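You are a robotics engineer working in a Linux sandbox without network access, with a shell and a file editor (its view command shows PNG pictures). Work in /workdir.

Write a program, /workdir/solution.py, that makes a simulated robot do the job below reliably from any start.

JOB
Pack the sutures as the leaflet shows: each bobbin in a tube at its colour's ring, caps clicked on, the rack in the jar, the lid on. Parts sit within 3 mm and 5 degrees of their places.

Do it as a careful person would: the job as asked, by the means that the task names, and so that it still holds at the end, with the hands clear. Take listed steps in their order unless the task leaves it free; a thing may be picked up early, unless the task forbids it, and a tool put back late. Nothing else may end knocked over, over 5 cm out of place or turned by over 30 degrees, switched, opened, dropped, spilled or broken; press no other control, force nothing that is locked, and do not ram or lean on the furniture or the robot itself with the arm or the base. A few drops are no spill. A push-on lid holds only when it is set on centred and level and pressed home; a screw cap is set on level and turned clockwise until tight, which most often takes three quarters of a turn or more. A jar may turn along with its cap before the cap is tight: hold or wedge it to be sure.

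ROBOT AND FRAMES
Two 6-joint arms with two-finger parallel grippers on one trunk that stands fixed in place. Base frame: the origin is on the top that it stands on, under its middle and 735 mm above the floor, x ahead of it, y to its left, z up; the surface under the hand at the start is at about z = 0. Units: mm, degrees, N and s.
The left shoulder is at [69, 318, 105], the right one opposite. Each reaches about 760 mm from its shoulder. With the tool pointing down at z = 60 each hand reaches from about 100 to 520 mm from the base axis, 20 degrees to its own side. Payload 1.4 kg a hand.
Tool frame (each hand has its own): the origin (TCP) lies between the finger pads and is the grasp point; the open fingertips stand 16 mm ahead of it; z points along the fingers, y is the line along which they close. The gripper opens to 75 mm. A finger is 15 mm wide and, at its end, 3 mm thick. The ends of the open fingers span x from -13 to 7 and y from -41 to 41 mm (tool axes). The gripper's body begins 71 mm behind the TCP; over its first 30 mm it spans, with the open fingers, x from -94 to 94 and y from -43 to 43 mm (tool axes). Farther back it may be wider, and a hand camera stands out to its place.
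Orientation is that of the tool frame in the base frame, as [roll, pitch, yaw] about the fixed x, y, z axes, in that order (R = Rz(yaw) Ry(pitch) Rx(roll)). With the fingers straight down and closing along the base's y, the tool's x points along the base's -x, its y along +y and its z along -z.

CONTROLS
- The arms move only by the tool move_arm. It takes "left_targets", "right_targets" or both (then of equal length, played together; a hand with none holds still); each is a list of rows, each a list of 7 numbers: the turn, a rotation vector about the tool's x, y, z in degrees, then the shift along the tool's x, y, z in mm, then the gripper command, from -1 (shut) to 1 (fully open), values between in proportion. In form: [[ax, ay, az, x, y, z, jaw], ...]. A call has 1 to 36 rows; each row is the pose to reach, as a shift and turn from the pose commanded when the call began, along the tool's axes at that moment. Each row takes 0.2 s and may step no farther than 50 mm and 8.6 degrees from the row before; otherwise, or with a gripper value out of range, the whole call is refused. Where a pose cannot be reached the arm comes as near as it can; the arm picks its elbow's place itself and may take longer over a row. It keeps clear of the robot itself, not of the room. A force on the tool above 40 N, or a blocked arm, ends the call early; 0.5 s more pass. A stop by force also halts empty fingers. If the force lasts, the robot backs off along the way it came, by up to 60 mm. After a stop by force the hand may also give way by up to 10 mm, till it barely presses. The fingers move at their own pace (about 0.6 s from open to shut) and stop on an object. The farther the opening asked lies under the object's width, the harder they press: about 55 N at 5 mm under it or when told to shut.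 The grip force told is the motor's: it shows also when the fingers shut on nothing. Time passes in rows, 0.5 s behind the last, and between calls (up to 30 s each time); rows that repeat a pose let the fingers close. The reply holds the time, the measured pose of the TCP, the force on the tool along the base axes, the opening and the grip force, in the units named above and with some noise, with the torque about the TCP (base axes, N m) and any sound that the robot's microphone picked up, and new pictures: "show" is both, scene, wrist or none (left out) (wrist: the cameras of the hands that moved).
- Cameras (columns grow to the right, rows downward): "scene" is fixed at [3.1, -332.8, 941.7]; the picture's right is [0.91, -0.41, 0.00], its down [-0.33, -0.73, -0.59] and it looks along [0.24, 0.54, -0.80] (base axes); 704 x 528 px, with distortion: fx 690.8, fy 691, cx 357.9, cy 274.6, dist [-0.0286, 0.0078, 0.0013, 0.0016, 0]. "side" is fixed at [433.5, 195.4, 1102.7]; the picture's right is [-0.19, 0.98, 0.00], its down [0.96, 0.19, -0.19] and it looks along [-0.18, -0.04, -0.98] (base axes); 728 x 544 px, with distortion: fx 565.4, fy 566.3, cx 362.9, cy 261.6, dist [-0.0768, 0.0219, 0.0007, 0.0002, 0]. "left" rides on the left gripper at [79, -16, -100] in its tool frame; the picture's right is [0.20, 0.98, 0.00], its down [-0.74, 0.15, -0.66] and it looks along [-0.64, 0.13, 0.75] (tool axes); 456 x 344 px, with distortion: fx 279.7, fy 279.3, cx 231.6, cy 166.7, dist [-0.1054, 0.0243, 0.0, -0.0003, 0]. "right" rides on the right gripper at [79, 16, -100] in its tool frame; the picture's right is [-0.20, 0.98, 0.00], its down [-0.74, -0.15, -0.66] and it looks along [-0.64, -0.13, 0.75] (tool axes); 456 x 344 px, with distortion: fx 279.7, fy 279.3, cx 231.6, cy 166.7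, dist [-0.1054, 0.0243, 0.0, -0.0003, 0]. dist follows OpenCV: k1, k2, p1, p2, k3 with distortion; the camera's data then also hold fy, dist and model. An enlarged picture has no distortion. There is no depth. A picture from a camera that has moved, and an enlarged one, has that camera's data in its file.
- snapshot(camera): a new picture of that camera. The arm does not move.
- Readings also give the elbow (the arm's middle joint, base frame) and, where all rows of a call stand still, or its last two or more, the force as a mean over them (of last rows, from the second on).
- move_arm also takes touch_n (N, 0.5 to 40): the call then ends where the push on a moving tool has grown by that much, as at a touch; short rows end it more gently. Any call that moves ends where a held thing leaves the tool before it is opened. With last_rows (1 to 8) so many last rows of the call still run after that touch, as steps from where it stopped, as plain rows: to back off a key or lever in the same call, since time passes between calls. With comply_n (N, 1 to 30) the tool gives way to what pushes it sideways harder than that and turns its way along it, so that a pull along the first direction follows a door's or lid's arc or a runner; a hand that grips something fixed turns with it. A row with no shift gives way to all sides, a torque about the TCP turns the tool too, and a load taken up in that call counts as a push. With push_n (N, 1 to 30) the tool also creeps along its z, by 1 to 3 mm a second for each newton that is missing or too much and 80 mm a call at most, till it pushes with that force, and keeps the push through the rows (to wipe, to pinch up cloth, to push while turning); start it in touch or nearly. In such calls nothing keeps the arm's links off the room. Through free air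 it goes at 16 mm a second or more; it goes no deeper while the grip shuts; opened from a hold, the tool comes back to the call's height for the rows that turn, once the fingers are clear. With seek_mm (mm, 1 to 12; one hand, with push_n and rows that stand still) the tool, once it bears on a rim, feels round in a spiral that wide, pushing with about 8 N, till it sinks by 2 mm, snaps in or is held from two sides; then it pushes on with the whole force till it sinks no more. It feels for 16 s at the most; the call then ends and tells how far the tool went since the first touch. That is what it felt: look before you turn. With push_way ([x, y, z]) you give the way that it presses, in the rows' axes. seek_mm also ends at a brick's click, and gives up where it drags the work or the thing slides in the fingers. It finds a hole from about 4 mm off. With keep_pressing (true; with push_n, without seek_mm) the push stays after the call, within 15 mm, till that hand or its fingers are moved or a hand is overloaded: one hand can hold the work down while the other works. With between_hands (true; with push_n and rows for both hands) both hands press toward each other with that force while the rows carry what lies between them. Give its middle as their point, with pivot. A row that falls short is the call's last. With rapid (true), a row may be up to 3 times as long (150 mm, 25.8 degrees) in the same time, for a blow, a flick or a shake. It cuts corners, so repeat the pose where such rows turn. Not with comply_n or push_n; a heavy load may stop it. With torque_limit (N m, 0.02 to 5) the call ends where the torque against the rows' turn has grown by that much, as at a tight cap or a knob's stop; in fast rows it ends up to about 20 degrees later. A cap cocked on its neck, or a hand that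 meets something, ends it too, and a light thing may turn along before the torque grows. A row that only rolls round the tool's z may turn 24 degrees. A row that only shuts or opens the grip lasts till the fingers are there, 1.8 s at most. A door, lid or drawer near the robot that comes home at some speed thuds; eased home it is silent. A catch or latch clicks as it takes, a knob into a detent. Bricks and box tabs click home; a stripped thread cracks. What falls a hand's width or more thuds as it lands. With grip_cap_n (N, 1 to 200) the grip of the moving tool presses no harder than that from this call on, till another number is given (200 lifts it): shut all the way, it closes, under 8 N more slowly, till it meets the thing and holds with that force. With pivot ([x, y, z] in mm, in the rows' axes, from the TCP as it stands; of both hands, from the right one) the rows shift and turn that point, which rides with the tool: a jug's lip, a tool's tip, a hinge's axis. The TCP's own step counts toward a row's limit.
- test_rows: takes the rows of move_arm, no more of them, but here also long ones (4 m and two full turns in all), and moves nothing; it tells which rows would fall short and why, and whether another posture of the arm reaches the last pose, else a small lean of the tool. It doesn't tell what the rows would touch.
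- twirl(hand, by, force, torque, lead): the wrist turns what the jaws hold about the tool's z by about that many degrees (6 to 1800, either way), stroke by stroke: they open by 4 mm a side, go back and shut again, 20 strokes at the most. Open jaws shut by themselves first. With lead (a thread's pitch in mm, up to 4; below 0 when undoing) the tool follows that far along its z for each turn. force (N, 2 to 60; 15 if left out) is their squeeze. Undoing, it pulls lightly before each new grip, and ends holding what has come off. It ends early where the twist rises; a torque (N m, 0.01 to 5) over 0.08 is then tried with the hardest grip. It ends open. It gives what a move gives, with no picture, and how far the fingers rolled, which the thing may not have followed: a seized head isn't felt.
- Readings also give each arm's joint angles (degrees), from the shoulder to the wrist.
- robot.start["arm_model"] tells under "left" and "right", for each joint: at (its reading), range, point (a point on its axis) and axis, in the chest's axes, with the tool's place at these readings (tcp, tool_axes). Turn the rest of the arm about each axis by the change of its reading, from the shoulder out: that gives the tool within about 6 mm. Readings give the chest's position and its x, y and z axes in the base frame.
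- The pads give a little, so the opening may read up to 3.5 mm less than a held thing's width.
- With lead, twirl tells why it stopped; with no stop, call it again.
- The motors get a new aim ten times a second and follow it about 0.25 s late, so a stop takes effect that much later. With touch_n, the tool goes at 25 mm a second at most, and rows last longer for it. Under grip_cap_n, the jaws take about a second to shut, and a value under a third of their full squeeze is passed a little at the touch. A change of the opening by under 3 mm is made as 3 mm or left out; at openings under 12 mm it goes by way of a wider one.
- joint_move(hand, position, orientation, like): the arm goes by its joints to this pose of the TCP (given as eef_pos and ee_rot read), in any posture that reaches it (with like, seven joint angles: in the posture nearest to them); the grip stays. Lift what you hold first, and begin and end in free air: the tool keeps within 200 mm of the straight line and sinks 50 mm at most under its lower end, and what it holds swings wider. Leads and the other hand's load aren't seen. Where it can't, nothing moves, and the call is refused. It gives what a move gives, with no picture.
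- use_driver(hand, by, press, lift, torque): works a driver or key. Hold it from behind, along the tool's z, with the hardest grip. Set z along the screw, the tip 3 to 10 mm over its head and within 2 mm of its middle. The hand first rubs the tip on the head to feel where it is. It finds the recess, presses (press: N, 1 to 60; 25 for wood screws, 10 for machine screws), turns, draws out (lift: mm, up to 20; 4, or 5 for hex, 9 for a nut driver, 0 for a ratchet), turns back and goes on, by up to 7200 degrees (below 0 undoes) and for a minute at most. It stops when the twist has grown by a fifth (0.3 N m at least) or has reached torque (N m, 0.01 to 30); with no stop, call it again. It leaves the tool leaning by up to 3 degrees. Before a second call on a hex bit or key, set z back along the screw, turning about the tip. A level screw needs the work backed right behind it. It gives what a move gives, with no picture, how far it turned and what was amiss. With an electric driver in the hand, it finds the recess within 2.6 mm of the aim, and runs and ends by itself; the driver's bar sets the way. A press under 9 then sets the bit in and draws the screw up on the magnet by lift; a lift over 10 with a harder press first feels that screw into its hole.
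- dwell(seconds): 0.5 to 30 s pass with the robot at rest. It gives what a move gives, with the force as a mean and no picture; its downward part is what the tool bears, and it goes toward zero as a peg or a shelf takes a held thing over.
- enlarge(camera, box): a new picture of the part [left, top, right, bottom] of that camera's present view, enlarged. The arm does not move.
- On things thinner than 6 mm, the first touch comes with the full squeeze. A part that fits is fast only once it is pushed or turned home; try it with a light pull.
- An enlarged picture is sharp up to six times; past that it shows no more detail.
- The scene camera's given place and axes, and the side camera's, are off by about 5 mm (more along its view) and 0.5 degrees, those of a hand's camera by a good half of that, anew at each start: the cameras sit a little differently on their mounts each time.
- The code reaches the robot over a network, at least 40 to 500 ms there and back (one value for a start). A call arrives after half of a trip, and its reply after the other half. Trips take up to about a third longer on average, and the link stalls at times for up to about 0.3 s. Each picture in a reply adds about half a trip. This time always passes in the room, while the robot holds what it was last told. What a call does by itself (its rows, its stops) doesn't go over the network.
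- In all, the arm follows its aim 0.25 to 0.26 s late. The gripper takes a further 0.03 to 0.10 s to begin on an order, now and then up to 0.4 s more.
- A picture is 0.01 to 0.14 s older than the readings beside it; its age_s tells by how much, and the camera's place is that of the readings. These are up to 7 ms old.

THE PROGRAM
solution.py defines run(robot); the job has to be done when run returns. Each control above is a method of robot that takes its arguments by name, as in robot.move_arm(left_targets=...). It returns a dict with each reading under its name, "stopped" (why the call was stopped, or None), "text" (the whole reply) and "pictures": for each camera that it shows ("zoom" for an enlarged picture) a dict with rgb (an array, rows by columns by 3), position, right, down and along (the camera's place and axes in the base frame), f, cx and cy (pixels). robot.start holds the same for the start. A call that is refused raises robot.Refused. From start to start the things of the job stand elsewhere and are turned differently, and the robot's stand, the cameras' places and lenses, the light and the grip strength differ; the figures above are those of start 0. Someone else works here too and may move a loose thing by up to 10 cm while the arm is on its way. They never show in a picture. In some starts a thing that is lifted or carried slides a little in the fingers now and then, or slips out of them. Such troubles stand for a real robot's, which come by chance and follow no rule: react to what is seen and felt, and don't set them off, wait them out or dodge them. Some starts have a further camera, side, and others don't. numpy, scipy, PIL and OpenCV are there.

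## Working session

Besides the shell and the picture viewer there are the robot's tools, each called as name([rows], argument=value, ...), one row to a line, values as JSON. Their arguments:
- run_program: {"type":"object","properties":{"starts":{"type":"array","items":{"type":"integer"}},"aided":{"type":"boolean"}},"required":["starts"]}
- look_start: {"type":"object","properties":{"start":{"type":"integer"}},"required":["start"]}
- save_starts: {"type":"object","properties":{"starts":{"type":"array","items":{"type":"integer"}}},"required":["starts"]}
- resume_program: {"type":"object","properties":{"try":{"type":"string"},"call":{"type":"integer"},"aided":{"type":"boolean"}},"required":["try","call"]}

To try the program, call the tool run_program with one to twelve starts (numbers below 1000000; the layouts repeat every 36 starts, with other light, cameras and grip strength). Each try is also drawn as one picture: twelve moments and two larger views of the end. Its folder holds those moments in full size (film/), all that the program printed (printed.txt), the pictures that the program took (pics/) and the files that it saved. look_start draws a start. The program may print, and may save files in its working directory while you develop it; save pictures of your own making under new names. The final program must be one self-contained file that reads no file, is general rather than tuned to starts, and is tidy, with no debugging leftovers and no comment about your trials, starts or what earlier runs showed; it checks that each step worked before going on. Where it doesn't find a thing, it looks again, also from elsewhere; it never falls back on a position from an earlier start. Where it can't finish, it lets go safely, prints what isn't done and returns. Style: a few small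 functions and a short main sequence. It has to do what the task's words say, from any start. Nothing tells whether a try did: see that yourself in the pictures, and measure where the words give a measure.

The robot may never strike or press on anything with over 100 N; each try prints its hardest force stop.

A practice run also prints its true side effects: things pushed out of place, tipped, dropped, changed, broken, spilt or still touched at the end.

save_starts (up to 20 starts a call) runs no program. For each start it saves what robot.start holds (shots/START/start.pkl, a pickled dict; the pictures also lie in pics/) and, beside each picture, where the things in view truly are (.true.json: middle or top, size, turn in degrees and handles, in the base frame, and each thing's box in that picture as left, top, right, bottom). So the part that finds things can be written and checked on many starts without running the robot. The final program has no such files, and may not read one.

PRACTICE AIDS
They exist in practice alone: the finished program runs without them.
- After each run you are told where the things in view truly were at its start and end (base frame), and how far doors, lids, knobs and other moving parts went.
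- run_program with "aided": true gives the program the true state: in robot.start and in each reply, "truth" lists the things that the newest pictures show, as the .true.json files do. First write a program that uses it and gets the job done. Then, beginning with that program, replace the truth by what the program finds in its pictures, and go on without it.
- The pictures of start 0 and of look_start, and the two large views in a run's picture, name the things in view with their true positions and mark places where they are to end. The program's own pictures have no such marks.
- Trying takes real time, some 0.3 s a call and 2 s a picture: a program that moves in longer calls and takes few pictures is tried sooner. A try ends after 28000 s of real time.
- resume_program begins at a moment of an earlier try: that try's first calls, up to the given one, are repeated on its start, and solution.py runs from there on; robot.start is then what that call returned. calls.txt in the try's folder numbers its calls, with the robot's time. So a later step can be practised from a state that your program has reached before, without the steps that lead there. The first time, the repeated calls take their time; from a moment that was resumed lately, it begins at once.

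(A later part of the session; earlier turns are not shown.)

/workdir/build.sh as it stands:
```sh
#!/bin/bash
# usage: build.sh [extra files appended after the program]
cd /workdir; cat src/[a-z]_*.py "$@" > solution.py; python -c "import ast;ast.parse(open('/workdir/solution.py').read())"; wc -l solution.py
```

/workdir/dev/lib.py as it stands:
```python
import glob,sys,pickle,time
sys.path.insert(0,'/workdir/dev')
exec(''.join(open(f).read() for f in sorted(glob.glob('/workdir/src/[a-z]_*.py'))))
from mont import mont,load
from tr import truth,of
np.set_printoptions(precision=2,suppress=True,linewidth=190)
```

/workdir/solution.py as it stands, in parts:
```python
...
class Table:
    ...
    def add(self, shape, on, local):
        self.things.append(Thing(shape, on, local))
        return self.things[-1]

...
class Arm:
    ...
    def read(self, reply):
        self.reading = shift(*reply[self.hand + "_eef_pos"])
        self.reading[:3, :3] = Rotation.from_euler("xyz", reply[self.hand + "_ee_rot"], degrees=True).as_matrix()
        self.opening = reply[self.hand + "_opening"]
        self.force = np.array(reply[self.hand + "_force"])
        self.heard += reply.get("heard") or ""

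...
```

```bash
cd /workdir && cat src/c_*.py src/d_*.py src/e_*.py src/f_*.py
```

```text
# ---------------------------------------------------------------- seeing

def camera_pose(shot):
    pose = shift(*shot["position"])
    pose[:3, :3] = Rotation.from_matrix(np.array([shot["right"], shot["down"], shot["along"]]).T).as_matrix()
    return pose


def sample(image, at, border=cv2.BORDER_REPLICATE):
    return cv2.remap(image, np.float32(at.real), np.float32(at.imag), cv2.INTER_LINEAR, borderMode=border)


class Picture:
    """An enlarged picture, which has no distortion, and the pose of its camera."""

    def __init__(self, shot, camera):
        self.shot, self.camera = shot, camera
        self.image = cv2.GaussianBlur(np.sqrt(128 * shot["rgb"].astype(np.float32)), (0, 0), 0.7)
        self.grain = max(0.3, 1.3 * np.median(norm(self.image[2::8, ::4] - self.image[:-2:8, ::4], axis=2)))
        tensor = ((cv2.Sobel(self.image, -1, 1, 0) + 1j * cv2.Sobel(self.image, -1, 0, 1)) ** 2).sum(2) / 64
        self.normals = np.dstack([tensor.real, tensor.imag]) / (abs(tensor) + self.grain ** 2)[..., None]

    def project(self, points):
        x, y, z = np.moveaxis((points - self.camera[:3, 3]) @ self.camera[:3, :3], -1, 0)
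        return (x + 1j * y) / np.maximum(z, 1) * self.shot["f"] + complex(self.shot["cx"], self.shot["cy"])

    def shows(self, at, margin=2):
        height, width = self.image.shape[:2]
        return (at.real > margin) & (at.imag > margin) & (at.real < width - margin) & (at.imag < height - margin)

    def pixel(self, pose):
        """The width of a pixel at this pose."""
        return norm((pose - self.camera)[:3, 3]) / self.shot["f"]

    def trace(self, shape, pose):
        """The shape's outline, where it lies in the picture, and its normals there."""
        points, directions = shape.outline((inv(pose) @ self.camera)[:3, 3])
        at, beside = (self.project(transform(pose, points + step * directions)) for step in (0, 0.1))
        return points, at, 1j * np.exp(1j * np.angle(beside - at))

    def match(self, shape, pose, shifts):
        """How well the outline runs along edges (up to 1), for each shift in the pose's own axes."""
        points, _, normal = self.trace(shape, pose)
        seen = sample(self.normals, self.project(transform(pose, points + shifts[:, None])), cv2.BORDER_CONSTANT)
        return (seen[..., 0] @ (normal ** 2).real + seen[..., 1] @ (normal ** 2).imag) / len(points)

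    def edges(self, at, normal, reach):
        """Offsets along each normal, and for each how surely an edge lies there (0 to 1)."""
        offsets = np.arange(-reach - 1.5, reach + 1.6, 0.5)
        level = sum(sample(self.image, at[:, None] + normal[:, None] * (offsets + 1j * aside)) for aside in range(-2, 3))
        slope = norm(level[:, 4:] - level[:, :-4], axis=2) / 5
        middle = slope[:, 1:-1]
        peaks = (middle >= slope[:, :-2]) & (middle > slope[:, 2:]) & self.shows(at)[:, None]
        return offsets[3:-3], peaks * middle ** 4 / (middle ** 4 + (2.5 * self.grain) ** 4)

    def colour(self, points):
        return np.median(sample(self.image, self.project(points)[None])[0], axis=0)

    def fit(self, shape, start, spread, pivot=np.eye(4), widths=(3, 2, 1.5, 1, 1)):
        """Move a pose till the shape's outline lies on edges. Returns it with the share of outline found.

        The spread tells how far it may be off along, and turned about, the axes of a pivot that rides on it.
        """
        def moved(motion):
            return start @ pivot @ to_pose(motion) @ inv(pivot)

        motion, prior = np.zeros(6), np.diag(1 / np.square(spread))
        for width in widths:
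            points, at, normal = self.trace(shape, moved(motion))
            nearby = np.array([moved(motion + step) for step in 0.01 * np.eye(6)])
            slopes = ((self.project(transform(nearby, points)) - at) / normal).real.T / 0.01
            offsets, sureness = self.edges(at, normal, round(3 * width))
            step = np.zeros(6)
            for _ in range(5):
                share = sureness * np.exp(-0.5 * ((offsets - (slopes @ step)[:, None]) / width) ** 2)
                total = share.sum(1) + 1e-9
                weighted = slopes.T * total / (total + 0.3) / (2 * width) ** 2
                step = np.linalg.solve(weighted @ slopes + prior, weighted @ (share @ offsets / total) - prior @ motion)
            motion += step
        return moved(motion), share.max(1).sum() / max(self.shows(at).sum(), 0.3 * len(at))

    def locate(self, shape, guess, reach, spread):
        """Fit a shape that stands up to reach beside the guess."""
        step = max(1.5 * self.pixel(guess), reach / 50)
        shifts = space(square(0, reach, step).ravel(), 0)
        return self.fit(shape, guess @ shift(*shifts[self.match(shape, guess, shifts).argmax()]), spread)


def square(middle, half, step):
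    line = step * np.arange(-(half // step), half // step + 1)
    return middle + line + 1j * line[:, None]


def score_map(pictures, shape, z, grid, size=40):
    """The best match that any picture gives for the shape standing at each spot of the grid."""
    score = np.zeros(grid.shape, np.float32)
    for row, column in product(range(0, len(grid), size), repeat=2):
        patch = np.s_[row:row + size, column:column + size]
        middle, spots = grid[patch].mean(), grid[patch]
        for picture in pictures:
            if picture.shows(picture.project(space(spots[::13, ::13], z + shape.top / 2))).any():
                found = picture.match(shape, standing(middle, z), space(spots.ravel() - middle, 0))
                score[patch] = np.maximum(score[patch], found.reshape(spots.shape))
    return score


def pattern_map(score, step, slots, period):
    """For each spot, the best mean score over a turned pattern of slots, and that turn."""
    span = max(abs(slots).max(), 1)
    pad, size = int(span / step) + 2, len(score)
    padded = np.pad(maximum_filter(score, 2), pad)
    best, yaws = np.zeros_like(score), np.zeros_like(score)
    for yaw in np.arange(0, period, 57 * step / span):
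        corners = np.round(slots * polar(yaw) / step + 0.5 + 0.5j) + pad * (1 + 1j)
        mean = sum(padded[int(at.imag):, int(at.real):][:size, :size] for at in corners) / len(slots)
        yaws[mean > best] = yaw
        best = np.maximum(best, mean)
    return best, yaws


def sightings(pictures, shape, grid, taken=()):
    """The likeliest places of a thing, best first, as (match, pose); taken cylinders are left out."""
    sign, step = SIGNS[shape], abs(grid[0, 1] - grid[0, 0])
    score = score_map(pictures, sign.mark, sign.z, grid)
    for spot, radius, _ in taken:
        score[abs(grid - spot) < radius.real] = 0
    score, yaws = pattern_map(score, step, sign.slots, sign.period)
    for _ in range(4):
        best = score.argmax()
        yield score.flat[best], standing(grid.flat[best], 0, yaws.flat[best])
        score[abs(grid - grid.flat[best]) < 60] = 0


# ---------------------------------------------------------------- moving

OPEN = 75.0
FREE_FORCE = 5.0        # what the joints' friction may show as a force in free air
SAFE_HEIGHT = 155.0     # over everything on the table
ERROR_SPREAD = np.array([0.7, 0.5, 0.5, 3, 2, 2.5] + [2, 2, 1, 0.15, 0.4, 0.01] + [0.7, 0.4, 0.7, 0.35, 0.35, 0.35])


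def enlarge(robot, camera, target=None, half=0.0, pose=None):
    """An undistorted picture of the whole view, or of what lies within half of a target."""
    lens = robot.start["pictures"][camera]
    size = np.array(lens["rgb"].shape[1::-1])
    box = np.r_[0, 0, size]
    if target is not None:
        local = inv(pose) @ np.r_[target, 1]
        ray = local[:2] / max(local[2], 1)
        middle = lens["f"] * ray * (1 + lens["dist"][0] * min(1, ray @ ray)) + [lens["cx"], lens["cy"]]
        extent = size * np.clip(lens["f"] * half / max(local[2], 1) / size[1], 1 / 12, 1 / 2)
        middle = np.clip(middle, extent, size - extent)
        box = np.r_[middle - extent, middle + extent]
    return robot.enlarge(camera=camera, box=[float(edge) for edge in box])["pictures"]["zoom"]


class Arm:
    """One arm, commanded in true poses: a model of its joint and camera errors corrects the readings."""

    def __init__(self, robot, hand):
        self.robot, self.hand = robot, hand
        self.side = 1 if hand == "left" else -1
        self.base = shift(60, 300 * self.side, 105)
        self.jaw, self.load, self.heard = OPEN, None, ""
        self.read(robot.start)
        self.aim = self.reading
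        self.told_mount = inv(self.reading) @ camera_pose(robot.start["pictures"][hand])
        self.finger_mount = self.told_mount
        self.assume(np.zeros(len(ERROR_SPREAD)))

    def assume(self, errors):
        """Take these joint offsets, this error of the base (as seen at home) and this of the camera."""
        self.offsets = errors[:6]
        told, true = (shift(*forward(HOME + offsets)[:3, 3]) for offsets in (0, self.offsets))
        self.frame = self.base @ told @ to_pose(errors[6:12] + [0, 0, 0, 0, -0.7, 0]) @ inv(true)
        self.mount = to_pose(errors[12:]) @ self.finger_mount

    def read(self, reply):
        self.reading = shift(*reply[self.hand + "_eef_pos"])
        self.reading[:3, :3] = Rotation.from_euler("xyz", reply[self.hand + "_ee_rot"], degrees=True).as_matrix()
        self.opening = reply[self.hand + "_opening"]
        self.force = np.array(reply[self.hand + "_force"])
        self.heard += reply.get("heard") or ""

    def true(self, reading):
        return self.frame @ forward(inverse(inv(self.base) @ reading) + self.offsets)

    @property
    def pose(self):
        return self.true(self.reading)

    @property
    def ceiling(self):
        """The height of the tool at which it and its load pass over everything."""
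        return SAFE_HEIGHT + 11 + (self.load.shape.grip if self.load else 5)

    @property
    def tilt(self):
        """The hand's tilt at which its load stands upright."""
        return np.degrees(np.arctan2(-self.load.local[0, 2], -self.load.local[2, 2]))

    def joints(self, poses, stretch=516):
        return inverse(inv(self.frame) @ poses, stretch) - self.offsets

    def leeway(self, poses):
        """How far the joints stay from their limits."""
        joints = self.joints(poses)
        return np.minimum(joints - LOWEST, HIGHEST - joints).min(-1)

    def elbow_room(self, poses):
        """How far the camera, the hand and the fingertips stay from the arm's own foot and upper arm."""
        spheres = np.array([(79, -20 * self.side, -123, 23), (-15, 25, -59, 46), (-15, -25, -59, 46), (0, 0, 0, 15)])
        swing, shoulder = np.moveaxis(self.joints(poses), -1, 0)[:2]
        gaps = []
        for link, low, high, radius in ((self.frame, -105, 26, 45),
                                        (self.frame @ spin(2, swing) @ shift(20) @ spin(1, shoulder), 0, 264, 42)):
            points = transform(inv(link) @ poses, spheres[:, :3])
            gaps.append(norm(points - space(0, np.clip(points[..., 2], low, high)), axis=-1) - radius - spheres[:, 3])
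        return np.minimum(*gaps).min(-1)

    def look(self, target=None, half=0.0):
        shot = enlarge(self.robot, self.hand, target, half, self.pose @ self.mount)
        self.reading = camera_pose(shot) @ inv(self.told_mount)
        return Picture(shot, self.pose @ self.mount)

    def line(self, start, end, count=30):
        motion = to_motion(inv(start) @ end)
        poses = np.array([start @ to_pose(share * motion) for share in np.linspace(0, 1, count)])
        return np.clip(self.joints(poses, 513.7), LOWEST + 1, HIGHEST - 1)

    def play(self, legs, step, **options):
        """Follow legs of joint angles, resting after each."""
        poses = []
        for leg in legs:
            leg = self.base @ forward(leg)
            motions = to_motion(inv(leg[:-1]) @ leg[1:])
            effort = np.r_[0, np.cumsum(np.maximum(norm(motions[:, :3], axis=1) / step, norm(motions[:, 3:], axis=1) / 7))]
            for mark in np.linspace(0, effort[-1], int(effort[-1]) + 2)[1:]:
                i, share = divmod(min(np.interp(mark, effort, np.arange(len(leg))), len(motions) - 1e-6), 1)
                poses.append(leg[int(i)] @ to_pose(share * motions[int(i)]))
            poses.append(poses[-1])
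        for first in range(0, len(poses), 36):
            self.follow(np.array(poses[first:first + 36]), **options)

    def follow(self, poses, **options):
        """Send one call of rows, and keep track of the pose that the motors aim at."""
        motions = to_motion(inv(self.aim) @ poses)
        rows = [[*motion[3:], *motion[:3], 2 * self.jaw / OPEN - 1] for motion in motions.tolist()]
        reply = self.robot.move_arm(**{self.hand + "_targets": rows}, **options)
        self.read(reply)
        if reply["stopped"]:
            self.aim = self.reading
            raise Trouble(reply["stopped"])
        lag = to_motion(inv(poses[-1]) @ self.reading)
        trust = 0 if norm(self.force) > FREE_FORCE else 1 if norm(lag[:3]) > 3 else 0.3
        self.aim = poses[-1] @ to_pose(trust * lag)

    def glide(self, goal, step=12, **options):
        self.play([self.line(self.true(self.aim), goal)], step, **options)

    def settle(self, goal, tolerance=1.2):
        """Go straight to a pose, and again while the joints' friction leaves it short."""
        for _ in range(3):
            self.glide(goal)
            if norm((self.pose - goal)[:3, 3]) < tolerance or norm(self.force) > FREE_FORCE:
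                break

    def travel(self, goal):
        """Go up, over and down."""
        up, down = (self.line(end, shift(z=max(0, self.ceiling - end[2, 3])) @ end) for end in (self.true(self.aim), goal))
        self.play([up, np.linspace(up[-1], down[-1], 40), down[::-1]], 30 if self.load else 40)

    def set_jaw(self, opening, **options):
        self.jaw = opening
        self.follow(self.aim[None], **options)

    def park(self):
        """Fold the arm up where it points, then swing it outward."""
        folded = [np.array([swing, -25, 110, 80, 0, 0]) for swing in (self.joints(self.pose)[0], 60 * self.side)]
        for joints in folded:
            self.travel(self.frame @ forward(joints + self.offsets))


# ---------------------------------------------------------------- choosing how to hold the hand

PINCH = shift(-1, 0, 11)        # between the pads, near their tips
AZIMUTHS, TILTS = np.arange(-180, 180, 10), np.arange(-15, 71, 5)
HANDS = leaning(AZIMUTHS, TILTS[:, None]) @ inv(PINCH)


def strain(margin, scale):
    return np.where(margin > 0, np.exp(-np.maximum(margin, 0) / scale), np.inf)


def hand_room(poses, opening, posts):
    spheres = hand_spheres(opening)
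    return clearance(transform(poses, spheres[:, :3]), spheres[:, 3], posts)


def hand_costs(arm, posts, pinch, aside, rise, opening, watched):
    """A cost for each tilt and azimuth of a hand that rises from a pinch and sees a watched point."""
    poses = shift(*pinch) @ HANDS @ shift(*aside)
    stroke = np.stack([poses, shift(z=rise) @ poses])
    askew = np.angle(polar(AZIMUTHS) / (complex(*pinch[:2]) - flat(arm.base)), deg=True)
    cost = (strain(arm.leeway(stroke).min(0) - 1.5, 4) + strain(arm.elbow_room(stroke).min(0), 10)
            + ((TILTS[:, None] - 20) / 50) ** 2 + (askew / 150) ** 2)
    able = cost < np.inf
    posts = posts[abs(posts[:, 0] - complex(*pinch[:2])) - posts[:, 1].real < 220]
    cost[able] += 3 * strain(hand_room(poses[able], opening, posts) - 1.5, 2)
    cameras = stroke[1][able] @ arm.mount
    sight = watched + (cameras[:, None, :3, 3] - watched) * np.linspace(0.05, 0.7, 30)[:, None]
    screens = posts[posts[:, 2].real > watched[2] + 10] + [0, 9, 0]
    _, up, ahead = transform(inv(cameras), watched[None])[:, 0].T
    cost[able] += strain(clearance(sight, 0, screens) + 3, 3) + strain(up / ahead + 0.54, 0.03)
    return cost


# ---------------------------------------------------------------- finding the things

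STANDING = (3, 3, 2, 0.5, 0.5, 1.5)
IN_HOLDER = (0.7, 0.7, 0.4, 0.7, 0.7, 0.01)
# Where in a picture a target may lie, and at what cost. A load hides the first.
RAYS = np.array([(0, -0.3, 1, 0), (0.55, -0.35, 1, 100), (-0.55, -0.35, 1, 100), (0.6, -0.5, 1, 150), (-0.6, -0.5, 1, 150)])


def viewpoints(arm, table, target, reach):
    """Poses well over the things, within reach of the arm's base, from which it sees a target; best first."""
    distances = np.arange(160, 800, 20)
    rays, off_centre = RAYS[bool(arm.load):, :3], RAYS[bool(arm.load):, 3]
    tilts = np.array([[arm.tilt]]) if arm.load and arm.load.shape.span > 20 else TILTS[:, None]
    aims = transform(arm.mount, np.multiply.outer(distances, rays))
    poses = shift(*target) @ leaning(AZIMUTHS, tilts) @ shift(*np.moveaxis(-aims, -1, 0))[:, :, None, None]
    out = flat(poses) - flat(arm.base)
    askew = abs(np.angle(out / (complex(*target[:2]) - flat(arm.base)), deg=True))
    good = (abs(poses[..., 2, 3] - 260) < 140) & (abs(out) < reach) & (out.real > 50) & (askew < 75)
    if arm.load:
        good &= poses[..., 2, 3] > arm.ceiling
    good[good] = (arm.leeway(poses[good]) > 4) & (arm.elbow_room(poses[good]) > 15)
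    good[good] = hand_room(poses[good], OPEN, table.posts(arm.load)) > 18
    if not good.any():
        raise NoView("the %s hand has no view of a spot" % arm.hand)
    cost = abs(tilts - 10) + abs(distances[:, None, None, None] - 280) / 12 + askew / 4 + off_centre[:, None, None]
    order = np.argsort(cost[good])
    return poses[good][order][cost[good][order] < cost[good].min() + 50]


def view(arm, table, target, half, reach=260):
    arm.travel(viewpoints(arm, table, target, reach)[0])
    return arm.look(target, half)


def tiles(arm, middle, radius):
    """Spots around an arm whose views together cover a circle."""
    rings = ((160, 40), (260, 33), (400, 25), (600, 18))
    spots = sorted(((bearing, out) for out, step in rings for bearing in np.linspace(-100, 100, 200 // step + 1)))
    spots = np.array([flat(arm.base) + out * polar(bearing) for bearing, out in spots])
    return spots[abs(spots - middle) < radius + 60]


def sweep(arm, table, middle, radius):
    pictures = []
    for spot in tiles(arm, middle, radius):
        with suppress(Trouble):
            pictures.append(view(arm, table, space(spot, 40), 160))
    return pictures


def find(arm, table, shape, pictures, grid, itself=None):
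    """The pose of the likeliest thing of this shape in the pictures that a second look bears out."""
    sign, taken = SIGNS[shape], table.posts(itself)
    taken = taken[taken[:, 2].real > 9]
    for _, guess in sightings(pictures, shape, grid, taken):
        with suppress(Trouble):
            closer = [view(arm, table, space(flat(guess @ standing(spot)), sign.z + sign.mark.top / 2), 110)
                      for spot in sign.slots[len(sign.slots) // 6::3]]
            match, pose = next(sightings(closer, shape, square(flat(guess), shape.span + 30, 1.0), taken))
            if shape.lines:
                match = (match + max(picture.locate(shape, pose, 4, STANDING)[1] for picture in closer)) / 2
            if match > sign.least:
                return pose
    raise Trouble("the %s is not to be seen" % shape.name)


def search(arm, table, thing):
    """Find a thing that has been moved: first near where it was, then all around."""
    spot, period = flat(thing.pose), SIGNS[thing.shape].period
    for radius in (0, 150, 450):
        with suppress(Trouble):
            pictures = sweep(arm, table, spot, radius) if radius else [view(arm, table, thing.at(30), 300)]
            pose = find(arm, table, thing.shape, pictures, square(spot, radius + 150 + thing.shape.span, 1.5), thing)
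            turn = (heading(pose) - heading(thing.pose) + period / 2) % period - period / 2
            thing.pose = standing(flat(pose), thing.level, heading(thing.pose) + turn)
            return
    raise Trouble("the %s is not to be seen" % thing.shape.name)


def see(picture, thing, reach=12):
    """Correct a thing's pose from a picture: first that of its root, then its own."""
    if thing.root is thing:
        guess, spread = standing(flat(thing.pose), (thing.pose[2, 3] + thing.level) / 2, heading(thing.pose)), STANDING
    else:
        see(picture, thing.root, reach)
        guess, spread, reach = thing.pose, IN_HOLDER, 1.5
    pose, share = picture.locate(thing.showing, guess, reach, spread)
    if share < LEAST_SHARES[thing.shape] + 0.008 * thing.distance(flat(pose)):
        raise Missing(thing)
    thing.pose = pose


def close_up(arm, thing):
    shape = thing.showing
    half = max(1.3 * shape.span, (shape.top - shape.hidden) / 2, 0 if thing.root is thing else 32) + 10
    return arm.look(thing.at((shape.hidden + shape.top) / 2), half)


def watch(arm, thing):
    """Look at a thing from where the hand is."""
    see(close_up(arm, thing), thing)


def visit(arm, table, thing):
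    """Go and look at a thing, and search for its root if that has been moved. Returns the picture."""
    for _ in range(3):
        picture = view(arm, table, thing.at(0.7 * thing.shape.top), min(thing.root.shape.span, 60) + 35, 400)
        with suppress(Missing):
            see(picture, thing.root, 25)
            return picture
        search(arm, table, thing.root)
    raise Missing(thing.root)


# ---------------------------------------------------------------- learning an arm's errors

def fit_fingers(arm):
    """Find where the hand's camera sits, from its view of the open fingers."""
    arm.set_jaw(OPEN)
    picture = Picture(enlarge(arm.robot, arm.hand), arm.told_mount)
    shifts = np.array(list(product(np.arange(-10, 10.1, 0.8), repeat=3)))
    start = shift(*shifts[picture.match(FINGERS, np.eye(4), shifts).argmax()])
    fingers, _ = picture.fit(FINGERS, start, [3, 3, 3, 0.01, 0.01, 0.01])
    arm.finger_mount = inv(fingers) @ arm.told_mount
    arm.assume(np.zeros(len(ERROR_SPREAD)))


def sight_rack(arm, spot, half):
    """The rack's pose in the frame of a camera that may be some degrees off its reading, or None."""
    picture = arm.look(space(spot, 40), half)
    grid, camera, guesses = square(spot, half, 2.0), picture.camera, []
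    for lean in product((-6, -3, 0, 3, 6), repeat=2):
        picture.camera = displaced(camera, [0, 0, 0, *lean, 0])
        match, pose = next(sightings([picture], RACK, grid))
        guesses.append((match, inv(picture.camera) @ pose))
    picture.camera, (_, pose) = np.eye(4), max(guesses, key=itemgetter(0))
    for _ in range(2):
        pose, share = picture.fit(RACK, pose, [9, 9, 9, 3, 3, 3], shift(z=40), (5, 4, 3, 2, 1.5, 1, 1))
    return pose if share > 0.55 else None


def solve_errors(arm, views):
    """Fit the arm's errors to its views of the rack. Returns the rack's pose and the worst misfit."""
    def racks():
        return np.array([arm.true(reading) @ arm.mount @ seen for reading, seen in views]) @ shift(z=40)

    def misfit(unknowns):
        arm.assume(unknowns[3:] * ERROR_SPREAD)
        off = to_motion(inv(standing(complex(*unknowns[:2]), 40, unknowns[2])) @ racks())
        off[:, 5] = (off[:, 5] + 30) % 60 - 30
        return np.r_[(off / np.repeat([0.6, 0.12], 3)).ravel(), unknowns[3:]]

    first = racks()[0]
    start = np.r_[first[:2, 3], heading(first), 0 * ERROR_SPREAD]
    best = least_squares(misfit, start).x
    return standing(complex(*best[:2]), 0, best[2]), abs(misfit(best)).max()


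def calibrate(arm, table, rack):
    """Learn the arm's errors, and the rack's pose, from eight views of the rack that agree."""
    views, visited, misses = [], [], 0
    while len(views) < 8:
        spot = flat(rack.pose)
        poses = viewpoints(arm, table, space(spot, 40), np.clip(abs(spot - flat(arm.base)), 260, 380 if views else 260))
        poses = poses[:2 * len(poses) // 3 + 1]
        joints = arm.joints(poses)
        novelty = np.min([norm(joints - other, axis=1) for other in visited[-7:] or [joints]], axis=0)
        arm.travel(poses[novelty.argmax()])
        visited.append(joints[novelty.argmax()])
        seen = sight_rack(arm, spot, 75 if len(views) > 1 and not misses else 130)
        misses = misses + 1 if seen is None else 0
        if misses > (2 if views else 0) or len(visited) > 30:
            raise Trouble("the rack is not to be seen")
        if not misses:
            views.append((arm.reading, seen))
            rack.pose, worst = solve_errors(arm, views)
            if worst > 6 and len(views) > 1:
                del views[:-1]
                rack.pose, _ = solve_errors(arm, views)


def nearest(arms, spot):
    return min(arms, key=lambda arm: abs(flat(arm.base) - spot))


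def rack_guesses(robot, arms):
    """Where the rack may be: as the fixed cameras see it, then all around the arms."""
    for camera in sorted({"scene", "side"} & set(robot.start["pictures"]), reverse=True):
        shot = enlarge(robot, camera)
        match, pose = next(sightings([Picture(shot, camera_pose(shot))], RACK, square(400, 600, 2.0)))
        if match > 0.4:
            yield flat(pose)
    for arm in arms:
        yield from tiles(arm, flat(arm.base) + 200, 250)


def meet_rack(robot, arms, table, rack, known=()):
    """Find the rack and calibrate on it the nearest of these arms, which is returned."""
    for spot in chain(known, rack_guesses(robot, arms)):
        arm, rack.pose = nearest(arms, spot), standing(spot)
        with suppress(Trouble):
            calibrate(arm, table, rack)
            return arm
        arm.park()
    raise Trouble("the rack is not to be seen")
```

```bash
cd /workdir && cat src/g_*.py src/h_*.py; cat dev/fake.py dev/sum.sh
```

```text
# ---------------------------------------------------------------- planning a move

HOVER = 28
DOABLE = 7      # the highest cost of a move that is tried
HANDY = 380     # the distance from its base at which an arm works best


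@dataclass(frozen=True)
class Seat:
    """How a part goes into or onto its holder: heights of its foot over the holder's."""
    mouth: float            # where it can first touch
    rest: float             # where it ends
    drops: tuple = (0,)     # how far over that it may be let go


SEATS = {RING: Seat(40, 4), SPOT: Seat(23, 0), (BOBBIN, TUBE): Seat(72, 4, (28, 36, 44)), (CAP, TUBE): Seat(72, 62),
         (FULL_RACK, JAR): Seat(134, 5), (LID, JAR): Seat(134, 126)}


@dataclass
class Move:
    """A way to bring a part to a holder."""
    cost: float
    arm: Arm
    part: Thing
    holder: Thing
    seat: Seat
    hand: np.ndarray        # the tool's pose from the pinch, as it takes the part
    azimuth: float          # of the hand as it puts the part
    drop: float


def taking_costs(arm, table, part):
    if arm.load is part:
        off = abs(TILTS - arm.tilt)
        return np.where(off == off.min(), 0, np.inf)[:, None] + 0 * AZIMUTHS
    shape = part.shape
    return hand_costs(arm, table.posts(part), part.at(shape.grip), shape.aside, HOVER, shape.width + 12, part.at(shape.top))


def putting_costs(arm, table, part, holder, seat):
    shape, watched = part.shape, holder.at(seat.mouth + 4 + max(0, part.shape.grip - 61))
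    return np.array([hand_costs(arm, table.posts(part), holder.at(seat.rest + drop + shape.grip), shape.aside,
                                seat.mouth + 8 - seat.rest - drop, shape.width + 5, watched) + (drop - seat.drops[0]) / 40
                     for drop in seat.drops])


def plan_moves(arm, table, pairs, turn_costs=0):
    """For each pair of a part and a holder, the best way to bring them together."""
    takes, puts, moves = {}, {}, []
    for part, holder in pairs:
        seat = SEATS.get(holder.shape) or SEATS[part.shape, holder.shape]
        if part not in takes:
            takes[part] = taking_costs(arm, table, part)
        if holder not in puts:
            puts[holder] = putting_costs(arm, table, part, holder, seat)
        costs = takes[part][..., None] + puts[holder][..., None, :] + turn_costs
        drop, tilt, first, last = np.unravel_index(costs.argmin(), costs.shape)
        hand = HANDS[tilt, first] @ shift(*part.shape.aside)
        moves.append(Move(min(costs.min(), 2 * DOABLE), arm, part, holder, seat, hand, AZIMUTHS[last], seat.drops[drop]))
    return moves


def share_out(moves):
    """The cheapest choice of moves that gives each part a holder of its own."""
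    parts, holders = (list(dict.fromkeys(map(attrgetter(role), moves))) for role in ("part", "holder"))
    places = {(parts.index(move.part), holders.index(move.holder)): move for move in moves}
    costs = np.full((len(parts), len(holders)), np.inf)
    for place, move in places.items():
        costs[place] = move.cost ** 2
    return [places[place] for place in zip(*linear_sum_assignment(costs))]


def free_spots(table, arms, thing, base):
    """Spots between the things and the arms with room for this thing; those handiest from a base first."""
    corners = space(np.array([flat(other.pose) for other in table.things] + [flat(arm.base) for arm in arms]), 0)
    spots = square(flat(thing.pose), 450, 35).ravel()
    gaps = clearance(space(spots, 0)[:, None], thing.shape.span, table.posts(thing)[1:])
    good = (gaps > 15) & (Delaunay(corners[:, :2]).find_simplex(space(spots, 0)[:, :2]) >= 0)
    unhandy = abs(abs(spots - base) - HANDY) + 0.3 * thing.distance(spots) - np.minimum(gaps, 60)
    return spots[good][np.argsort(unhandy[good])]


def plan_relay(arms, table, part, holder):
    """A move that sets the part, or what it is to go into, down where one arm can bring them together."""
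    arm = nearest(arms, flat((holder if holder.shape is JAR else part).pose))
    base = flat(arm.base)
    thing = max((thing for thing in (holder.root, part) if thing.root is thing), key=lambda thing: abs(thing.distance(base) - HANDY))
    start = thing.pose
    turn = np.angle((base - flat(start)) / (flat(holder.pose) - flat(start)), deg=True) if thing in holder.holders else 0
    pairs = [(thing, Thing(SPOT, table, standing(spot))) for spot in free_spots(table, arms, thing, base)[:25]]
    moves = plan_moves(nearest(arms, flat(start)), table, pairs, 0.5 * abs(polar(AZIMUTHS - AZIMUTHS[:, None]) - polar(turn)))
    for rank, move in enumerate(moves):
        thing.pose = move.holder.pose @ spin(2, heading(start) + move.azimuth + 180 - heading(move.hand))
        move.cost += plan_moves(arm, table, [(part, holder)])[0].cost + rank / 20
    thing.pose = start
    moves = [move for move in moves if move.cost < DOABLE]
    if not moves:
        raise Trouble("the %s is out of reach" % thing.shape.name)
    return min(moves, key=attrgetter("cost"))


def plan_next(arms, table, pairs):
    """The hardest of the moves that can be made now, or else one that prepares for them."""
    for arm in arms:
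        if arm.load:
            moves = plan_moves(arm, table, [pair for pair in pairs if pair[0] is arm.load])
            moves = [move for move in moves if move.cost < DOABLE] or plan_moves(arm, table, [(arm.load, arm.load.home)])
            return min(moves, key=attrgetter("cost"))
    moves = min((share_out(plan_moves(arm, table, pairs)) for arm in arms), key=lambda moves: sum(move.cost for move in moves))
    log('COSTS', np.sort([move.cost for move in moves]))
    doable = [move for move in moves if move.cost < DOABLE]
    return max(doable, key=attrgetter("cost")) if doable else plan_relay(arms, table, moves[0].part, moves[0].holder)


# ---------------------------------------------------------------- taking and putting

GRIP_FORCE = 45
IN_HAND = (1, 0.5, 1, 0.4, 0.6, 0.4)
NUDGES = 1.5 * np.array([0, 0, 1, -1, 1j, -1j, 2, -2])


def feel_load(arm):
    """Make sure that the part is still held. If not, it is to be looked for where it was taken."""
    part = arm.load
    if arm.opening < part.shape.width - 4:
        arm.load = None
        part.go_home()
        raise Missing(part)


def watch_load(arm):
    """Correct the pose of the held part from a picture; it may have slid or swung between the pads."""
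    feel_load(arm)
    part = arm.load
    picture, pinch = close_up(arm, part), inv(part.local) @ PINCH
    pose, share = picture.fit(part.shape, part.pose, IN_HAND, pinch)
    if share < 0.58:
        slides = np.array(list(product(np.arange(-3, 3.1, 0.75), [0], np.arange(-9, 9.1, 0.5)))) @ pinch[:3, :3].T
        swings = part.pose @ pinch @ spin(1, np.arange(-15, 15.1, 0.75)) @ inv(pinch)
        matches = np.array([picture.match(part.shape, swung, slides) for swung in swings])
        swing, slide = np.unravel_index(matches.argmax(), matches.shape)
        other, its_share = picture.fit(part.shape, swings[swing] @ shift(*slides[slide]), IN_HAND, pinch)
        pose = other if its_share > share + 0.08 else pose
    part.pose = pose


def take(arm, part, hand):
    shape = part.shape

    def grasp(rise):
        return shift(*part.at(shape.grip + rise)) @ hand

    arm.jaw = shape.width + 14
    arm.travel(grasp(HOVER))
    watch(arm, part)
    arm.glide(grasp(shape.top - shape.grip + 8))
    watch(arm, part)
    for tolerance in (1.5, 1.5, 2, 3.5):
        arm.settle(grasp(0))
        watch(arm, part)
        if norm((arm.pose - grasp(0))[:3, 3]) < tolerance:
            break
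    else:
        raise Trouble("the fingers do not get to the %s" % shape.name)
    arm.set_jaw(0, grip_cap_n=GRIP_FORCE)
    if abs(arm.opening + 1 - shape.width) > 3:
        arm.set_jaw(shape.width + 14)
        raise Trouble("the fingers have missed the %s" % shape.name)
    part.leave_for(arm)
    part.local[1, 3] -= (part.local @ shift(z=shape.grip))[1, 3] + shape.aside[1]
    arm.load = part
    arm.glide(shift(z=HOVER + 5) @ arm.pose, 8)
    watch_load(arm)


def preview(move):
    """Measure the jar from the pose that is to serve it, where the arm's remaining errors are the same."""
    turn = spin(2, move.azimuth + 180 - heading(move.hand))
    move.arm.jaw = OPEN
    move.arm.travel(shift(*move.holder.at(JAR.top + 40)) @ turn @ move.hand)
    see(close_up(move.arm, move.holder), move.holder, 25)


class Putting:
    """The steps by which a held part goes into or onto its holder."""

    def __init__(self, move, table):
        self.arm, self.part, self.holder, self.seat = move.arm, move.part, move.holder, move.seat
        self.azimuth, self.drop, self.table = move.azimuth, move.drop, table

    def target(self, z, nudge=0):
        return shift(*self.holder.at(self.seat.mouth) + space(nudge * polar(self.azimuth), z - self.seat.mouth))

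    def goal(self, z, nudge=0):
        """The tool's pose that holds the part upright with its foot at this height in the holder."""
        hand = inv(self.part.local)
        return self.target(z, nudge) @ spin(2, self.azimuth + 180 - heading(hand)) @ hand

    @property
    def height(self):
        return (self.part.pose - self.target(0))[2, 3]

    def approach(self):
        """Come over the holder. The jar is looked at from aside, as the load will hide it."""
        arm, holder = self.arm, self.holder
        if holder.shape is JAR:
            with suppress(NoView):
                see(view(arm, self.table, holder.at(110), 85, 420), holder, 25)
        arm.travel(self.goal(self.seat.mouth + HOVER))
        watch_load(arm)
        if holder.root.shape is RACK:
            watch(arm, holder if holder.shape is TUBE else holder.root)

    def aim(self, z, nudge=0):
        arm, root = self.arm, self.holder.root
        for _ in range(3):
            arm.settle(self.goal(z, nudge))
            watch_load(arm)
            if root.shape is not SPOT and (root.shape is not JAR or z < 30):
                watch(arm, root)
            log('OFF', round(self.part.distance(flat(self.target(0, nudge))), 2), 'height', round(self.height - z, 2))
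            if self.part.distance(flat(self.target(0, nudge))) < 1:
                break

    def sink(self, z, nudge=0):
        """Lower the part till it touches. Tells whether it came to that height."""
        with suppress(Trouble):
            self.arm.glide(self.goal(z, nudge), 4, touch_n=10)
        log('SINK', z, round(self.height, 2), self.arm.force)
        return self.height < z + 3.5

    def enter(self, nudge):
        """Try to bring the part through the holder's mouth and down. Tells whether it went."""
        seat = self.seat
        self.aim(seat.mouth + 3.5, nudge)
        self.arm.glide(self.goal(seat.mouth - 5, nudge), 2)
        log('ENTER', round(self.height - seat.mouth, 2), self.arm.force)
        if self.arm.force[2] > FREE_FORCE or self.height > seat.mouth - 2:
            return False
        if (self.part.shape, self.holder.shape) == (CAP, TUBE):
            return self.click()
        if (self.part.shape, self.holder.shape) == (FULL_RACK, JAR):
            if not self.sink(seat.rest + 8, nudge):
                return False
            self.aim(seat.rest + 5)
            nudge = 0
        return self.sink(seat.rest + self.drop - 0.5, nudge)

    def click(self):
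        """Press the cap ever harder. Tells whether it was heard to snap on."""
        for depth in range(4, 26, 3):
            self.arm.glide(self.goal(self.seat.rest - depth), 2)
            log('PRESS', depth, round(self.height, 2), self.arm.force, self.arm.heard)
            if "snap" in self.arm.heard or self.arm.force[2] > 28:
                break
        self.arm.glide(self.goal(self.seat.rest))
        return "snap" in self.arm.heard

    def let_go(self):
        arm, part, holder = self.arm, self.part, self.holder
        arm.set_jaw(part.shape.width + 4.5)
        arm.load = None
        part.level = holder.level + self.seat.rest
        pose = standing(flat(holder.pose), holder.pose[2, 3] + self.seat.rest, heading(part.pose))
        part.on = holder.on if holder.shape is SPOT else holder
        part.pose = pose
        arm.glide(shift(z=HOVER) @ arm.pose, 8)

    def confirm(self):
        """See that the part is there, if need be from elsewhere."""
        for _ in range(3):
            with suppress(Missing):
                return watch(self.arm, self.part)
            visit(self.arm, self.table, self.part)
        self.part.go_home()
        raise Missing(self.part)

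    def measure(self):
        """See that the rack or the lid sits level and in the middle of the jar."""
        if self.part.shape is FULL_RACK:
            picture = close_up(self.arm, self.holder)
            see(picture, self.holder)
            see(picture, self.part)
        off = to_motion(self.part.local @ shift(z=-self.seat.rest))
        log('SEATED', self.part.shape.name, off)
        if norm(off[:2]) > (2.5 if self.part.shape is FULL_RACK else 6) or off[2] > 3.5 or self.part.pose[2, 2] < 0.999:
            raise Trouble("the %s does not sit right" % self.part.shape.name)

    def run(self):
        self.arm.heard = ""
        for attempt, nudge in enumerate(NUDGES):
            if attempt == 0 or self.holder.shape is JAR:
                self.approach()
            if self.enter(nudge):
                break
        else:
            raise Trouble("the %s does not go in" % self.part.shape.name)
        self.let_go()
        self.confirm()
        if self.holder.shape is JAR:
            self.measure()


# ---------------------------------------------------------------- the job

class Job:
    """The two arms, of which one works at a time, and what they know of the table."""

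    def __init__(self, robot):
        self.robot, self.table = robot, Table()
        self.both = [Arm(robot, hand) for hand in ("left", "right")]
        self.arms = []          # those that are calibrated
        self.arm = None         # the one that is out over the table

    def use(self, arm):
        if self.arm not in (None, arm):
            self.arm.park()
        self.arm = arm
        return arm

    def visit(self, thing):
        """Look at a thing with the arm that holds something, or else with the nearest."""
        arm = self.arm if self.arm.load else nearest(self.arms, flat(thing.pose))
        return visit(self.use(arm), self.table, thing)

    def carry_out(self, move):
        log('MOVE', move.arm.hand, move.part.shape.name, 'to', move.holder.shape.name, 'cost', round(move.cost, 2), 'tilt', round(np.degrees(np.arccos(-move.hand[2, 2]))), 'az', round(heading(move.hand) + 180), move.azimuth, 'drop', move.drop)
        arm = self.use(move.arm)
        if not arm.load:
            if move.holder.shape is JAR:
                preview(move)
            take(arm, move.part, move.hand)
        Putting(move, self.table).run()

    def put_back(self):
        arm = self.arm
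        self.carry_out(*plan_moves(arm, self.table, [(arm.load, arm.load.home)]))

    def recover(self, trouble):
        """Look anew at what is missing or, after any other trouble, at all that is near the hand."""
        log('RECOVER', trouble)
        if self.arm.load:
            self.arm.set_jaw(0)
            with suppress(Missing):
                feel_load(self.arm)
        if isinstance(trouble, Missing):
            suspects = [trouble.thing.root]
        else:
            suspects = [thing for thing in self.table.things if thing.root is thing and thing.on is not self.arm
                        and thing.shape in LEAST_SHARES and thing.distance(flat(self.arm.pose)) < thing.shape.span + 70]
        for thing in suspects:
            try:
                self.visit(thing)
            except Trouble:
                if not self.arm.load:
                    raise
                self.put_back()
                self.visit(thing)

    def join(self, pairs):
        """Bring parts to holders, as these pairs allow, till each holder has one."""
        troubles = 0
        while pairs:
            move = plan_next(self.arms, self.table, pairs)
            try:
                self.carry_out(move)
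                if move.holder.shape is SPOT:
                    troubles += 1
                else:
                    pairs = [(part, holder) for part, holder in pairs if part is not move.part and holder is not move.holder]
            except Trouble as trouble:
                troubles += 1
                if troubles > 7:
                    raise
                self.recover(trouble)
            if troubles > 8:
                raise Trouble("the %s is out of reach" % move.part.shape.name)

    def withdraw(self):
        """Put back what is held, or else set it down where the hand is, and park."""
        arm = self.arm or self.both[0]
        with suppress(Trouble):
            if arm.load:
                self.put_back()
        with suppress(Trouble):
            if arm.load:
                arm.glide(shift(z=-arm.load.pose[2, 3]) @ arm.pose, 4, touch_n=5)
        with suppress(Trouble):
            if arm.load:
                arm.set_jaw(arm.load.shape.width + 10)
                arm.load = None
            arm.park()


def survey(job):
    robot, table = job.robot, job.table
    for arm in job.both:
        fit_fingers(arm)
        arm.park()
    rack = table.add(RACK, table, np.eye(4))
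    job.arms = [job.use(meet_rack(robot, job.both, table, rack))]
    pictures = sweep(job.arm, table, flat(rack.pose), 430)
    for shape, part in ((BOBBIN_BLOCK, BOBBIN), (TRAY, CAP), (LID, None), (TUBE_BLOCK, TUBE), (JAR, None)):
        thing = table.add(shape, table, find(job.arm, table, shape, pictures, square(flat(rack.pose), 540, 1.5)))
        for spot in SIGNS[shape].slots if part else ():
            table.add(part, thing, standing(spot, SIGNS[shape].z))
    closer = nearest(job.both, flat(table.all(JAR)[0].pose))
    if closer is not job.arm:
        job.arms.append(meet_rack(robot, [job.use(closer)], table, rack, [flat(rack.pose)]))
    for spot in HOLES:
        table.add(RING, rack, standing(spot))


def read_colours(job, things, points):
    """The colours of some things as they differ from one another; their brightness counts half."""
    colours = np.log([job.visit(thing).colour(transform(thing.pose, points)) + 1 for thing in things])
    log('COLOURS', np.exp(colours).round().tolist())
    colours -= colours.mean(1, keepdims=True) / 2
    colours -= colours.mean(0)
    return colours / colours.std()


def match_colours(job):
    around = polar(np.arange(0, 360, 10))
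    bobbins, rings = job.table.all(BOBBIN), job.table.all(RING)
    costs = norm(read_colours(job, bobbins, space(2.5 * around, np.resize([60, 56, 52], 36)))[:, None]
                 - read_colours(job, rings, space(12.5 * around, 40)), axis=2)
    log('COLOUR COSTS', np.sort(costs, 1)[:, :2].round(2).tolist())
    for colour, (bobbin, ring) in enumerate(zip(*linear_sum_assignment(costs ** 2))):
        bobbins[bobbin].colour = rings[ring].colour = colour


def place_tubes(job):
    job.join(list(product(job.table.all(TUBE), job.table.all(RING))))


def place_bobbins(job):
    pairs = product(job.table.all(BOBBIN), job.table.all(TUBE))
    job.join([(bobbin, tube) for bobbin, tube in pairs if bobbin.colour == tube.on.colour])


def place_caps(job):
    job.join(list(product(job.table.all(CAP), job.table.all(TUBE))))


def place_rack(job):
    (rack,), (jar,) = job.table.all(RACK), job.table.all(JAR)
    rack.shape = FULL_RACK
    job.visit(rack)
    job.visit(jar)
    job.join([(rack, jar)])


def place_lid(job):
    (lid,), (jar,) = job.table.all(LID), job.table.all(JAR)
    job.join([(lid, jar)])


STEPS = (("finding the things", survey), ("matching the colours", match_colours),
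         ("the tubes in the rack", place_tubes), ("the bobbins in the tubes", place_bobbins),
         ("the caps on the tubes", place_caps), ("the rack in the jar", place_rack), ("the lid on the jar", place_lid))


def run(robot):
    job = Job(robot)
    for number, (_, step) in enumerate(STEPS):
        try:
            step(job)
        except (Trouble, robot.Refused) as trouble:
            print("Stopped: %s. Not done: %s." % (trouble, ", ".join(name for name, _ in STEPS[number:])))
            break
    job.withdraw()
# logic test without pictures: a perfect robot, fits that agree with the model
from p1 import *
import lib,os
G=lib.__dict__
OUT=[]
def log(*a):
    if a[0] in('MOVE','RECOVER'): OUT.append(a)
G['log']=log
class Fake:
    class Refused(Exception): pass
    def __init__(s,S): s.start=S;s.calls=0
    def move_arm(s,**kw):
        h='left' if 'left_targets' in kw else 'right';rows=np.array(kw[h+'_targets']);arm=s.job.both[h=='right'];s.calls+=1
        P=np.array([np.eye(4)]+[to_pose(np.r_[r[3:6],r[:3]]) for r in rows]);d=to_motion(inv(P[:-1])@P[1:])
        assert len(rows)<=36 and norm(d[:,:3],axis=1).max()<50 and norm(d[:,3:],axis=1).max()<8.6,(norm(d[:,:3],axis=1).max(),norm(d[:,3:],axis=1).max())
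        poses=np.array([arm.true(arm.aim@p) for p in P[1:]]);posts=s.job.table.posts(arm.load or s.part)
        room=hand_room(poses,(arm.load.shape.width if arm.load else arm.jaw),posts).min()
        if room<0 : s.bad.append(('hand',s.part and s.part.shape.name,round(room,1)))
        if arm.load and len(rows)>9 and 'touch_n' not in kw:
            foot=(poses@arm.load.local)[:,:3,3];r=clearance(foot[:,None],0,posts+[0,arm.load.shape.span,0]).min()
            if r<-0.1 and not(len(rows)<14): s.bad.append(('load',arm.load.shape.name,round(r,1)))
        end=arm.aim@P[-1];w=(rows[-1,6]+1)*37.5
        if w==0: w=s.part.shape.width-1
        return {h+'_eef_pos':end[:3,3],h+'_ee_rot':Rotation.from_matrix(end[:3,:3]).as_euler('xyz',degrees=True),h+'_opening':w,h+'_force':[0,0,0],'stopped':None,'heard':'snap'}
class Pic:
    def fit(s,shape,start,*a): return start,.9
    locate=fit
    def colour(s,p): return np.random.rand(3)*100
Arm.look=lambda s,*a:Pic()
_take=take
def take2(arm,part,hand): arm.robot.part=part;_take(arm,part,hand)
G['take']=take2
def make(i):
    tab,rack,arm,arms=world(i);rob=Fake(load(i));job=Job(rob);rob.job=job;job.table=tab;rob.bad=[];rob.part=None
    tr=tab.all(TRAY)[0];tab.things.remove(tab.all(CAP)[0]);jar=tab.all(JAR)[0]
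    d=np.angle(flat(jar.pose)-flat(rack.pose),deg=True);tr.pose=standing(flat(tr.pose)+50*polar(d-20),0,d)
    for s in GRID: tab.add(CAP,tr,standing(s,4))
    for s in HOLES: tab.add(RING,rack,standing(s))
    job.arm=nearest(job.both,flat(rack.pose));job.arms=list(dict.fromkeys([job.arm,nearest(job.both,flat(jar.pose))]))
    for a in job.both: a.park()
    rob.bad=[]
    return job
if __name__=='__main__':
  rng=np.random.default_rng(int(os.environ.get('SEED',0)))
  for i in map(int,sys.argv[1:]):
    t0=time.time();job=make(i);OUT.clear();note=''
    if os.environ.get('MOVE'):
        for _ in range(99):
            th=job.table.all([RACK,RACK,JAR,LID][rng.integers(4)])[0];sp=flat(th.pose)+100*polar(rng.uniform(0,360))
            if clearance(space(sp,0)[None,None],th.shape.span+5,job.table.posts(th)[1:])>0: break
        th.pose=standing(sp,0,heading(th.pose));note=f'{th.shape.name}->{sp:.0f}'
    try:
        for name,step in STEPS[1:]: step(job)
    except Trouble as e: note+=f' FAIL {name}: {e}'
    job.withdraw()
    print(i,note,job.robot.calls,round(time.time()-t0),'s',[' '.join(map(str,o[1:9])) for o in OUT if o[0]=='RECOVER' or o[4]=='spot' or o[6]>3.6 or o[4]=='jar'],job.robot.bad[:5],flush=True)
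#!/bin/bash
# one line per move, for the runs given
for d in "$@"; do echo "== $d"; grep -E "MOVE|OFF|ENTER|PRESS|SINK|done|MISSING|REFOUND|stopped|Trouble|Missing|Error" /workdir/runs/$d/log.txt | sed -E 's/^\[ *([0-9]+) +[0-9.]+\] MOVE/MOVE \1/; s/^\[[^]]*\] //; s/ height [-0-9.]+//; s/\[ *[-0-9.]+ +[-0-9.]+ +([-0-9.]+) *\]/F\1/; s/.*stopped.: /STOP /' | cut -c1-110 | tr '\n' '|' | sed 's/|MOVE/\nMOVE/g; s/  */ /g; s/MOVE //g; s/OFF /o/g; s/ENTER /E/g;s/SINK /S/g;s/PRESS /P/g' | cut -c1-${W:-300}; echo; done
```

```bash
cd /workdir && ./build.sh dev/debug.py && python - <<'E'
import ast,builtins
src=open('/workdir/solution.py').read()
t=ast.parse(src)
defined=set(dir(builtins))
for n in ast.walk(t):
    if isinstance(n,(ast.FunctionDef,ast.ClassDef)): defined.add(n.name)
    elif isinstance(n,ast.Name) and isinstance(n.ctx,ast.Store): defined.add(n.id)
    elif isinstance(n,ast.arg): defined.add(n.arg)
    elif isinstance(n,(ast.Import,ast.ImportFrom)):
        for a in n.names: defined.add((a.asname or a.name).split('.')[0])
    elif isinstance(n,ast.ExceptHandler) and n.name: defined.add(n.name)
print({n.id for n in ast.walk(t) if isinstance(n,ast.Name) and isinstance(n.ctx,ast.Load)}-defined)
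E
cp -r src /tmp/src_015
```

```text
1396 solution.py
set()
```

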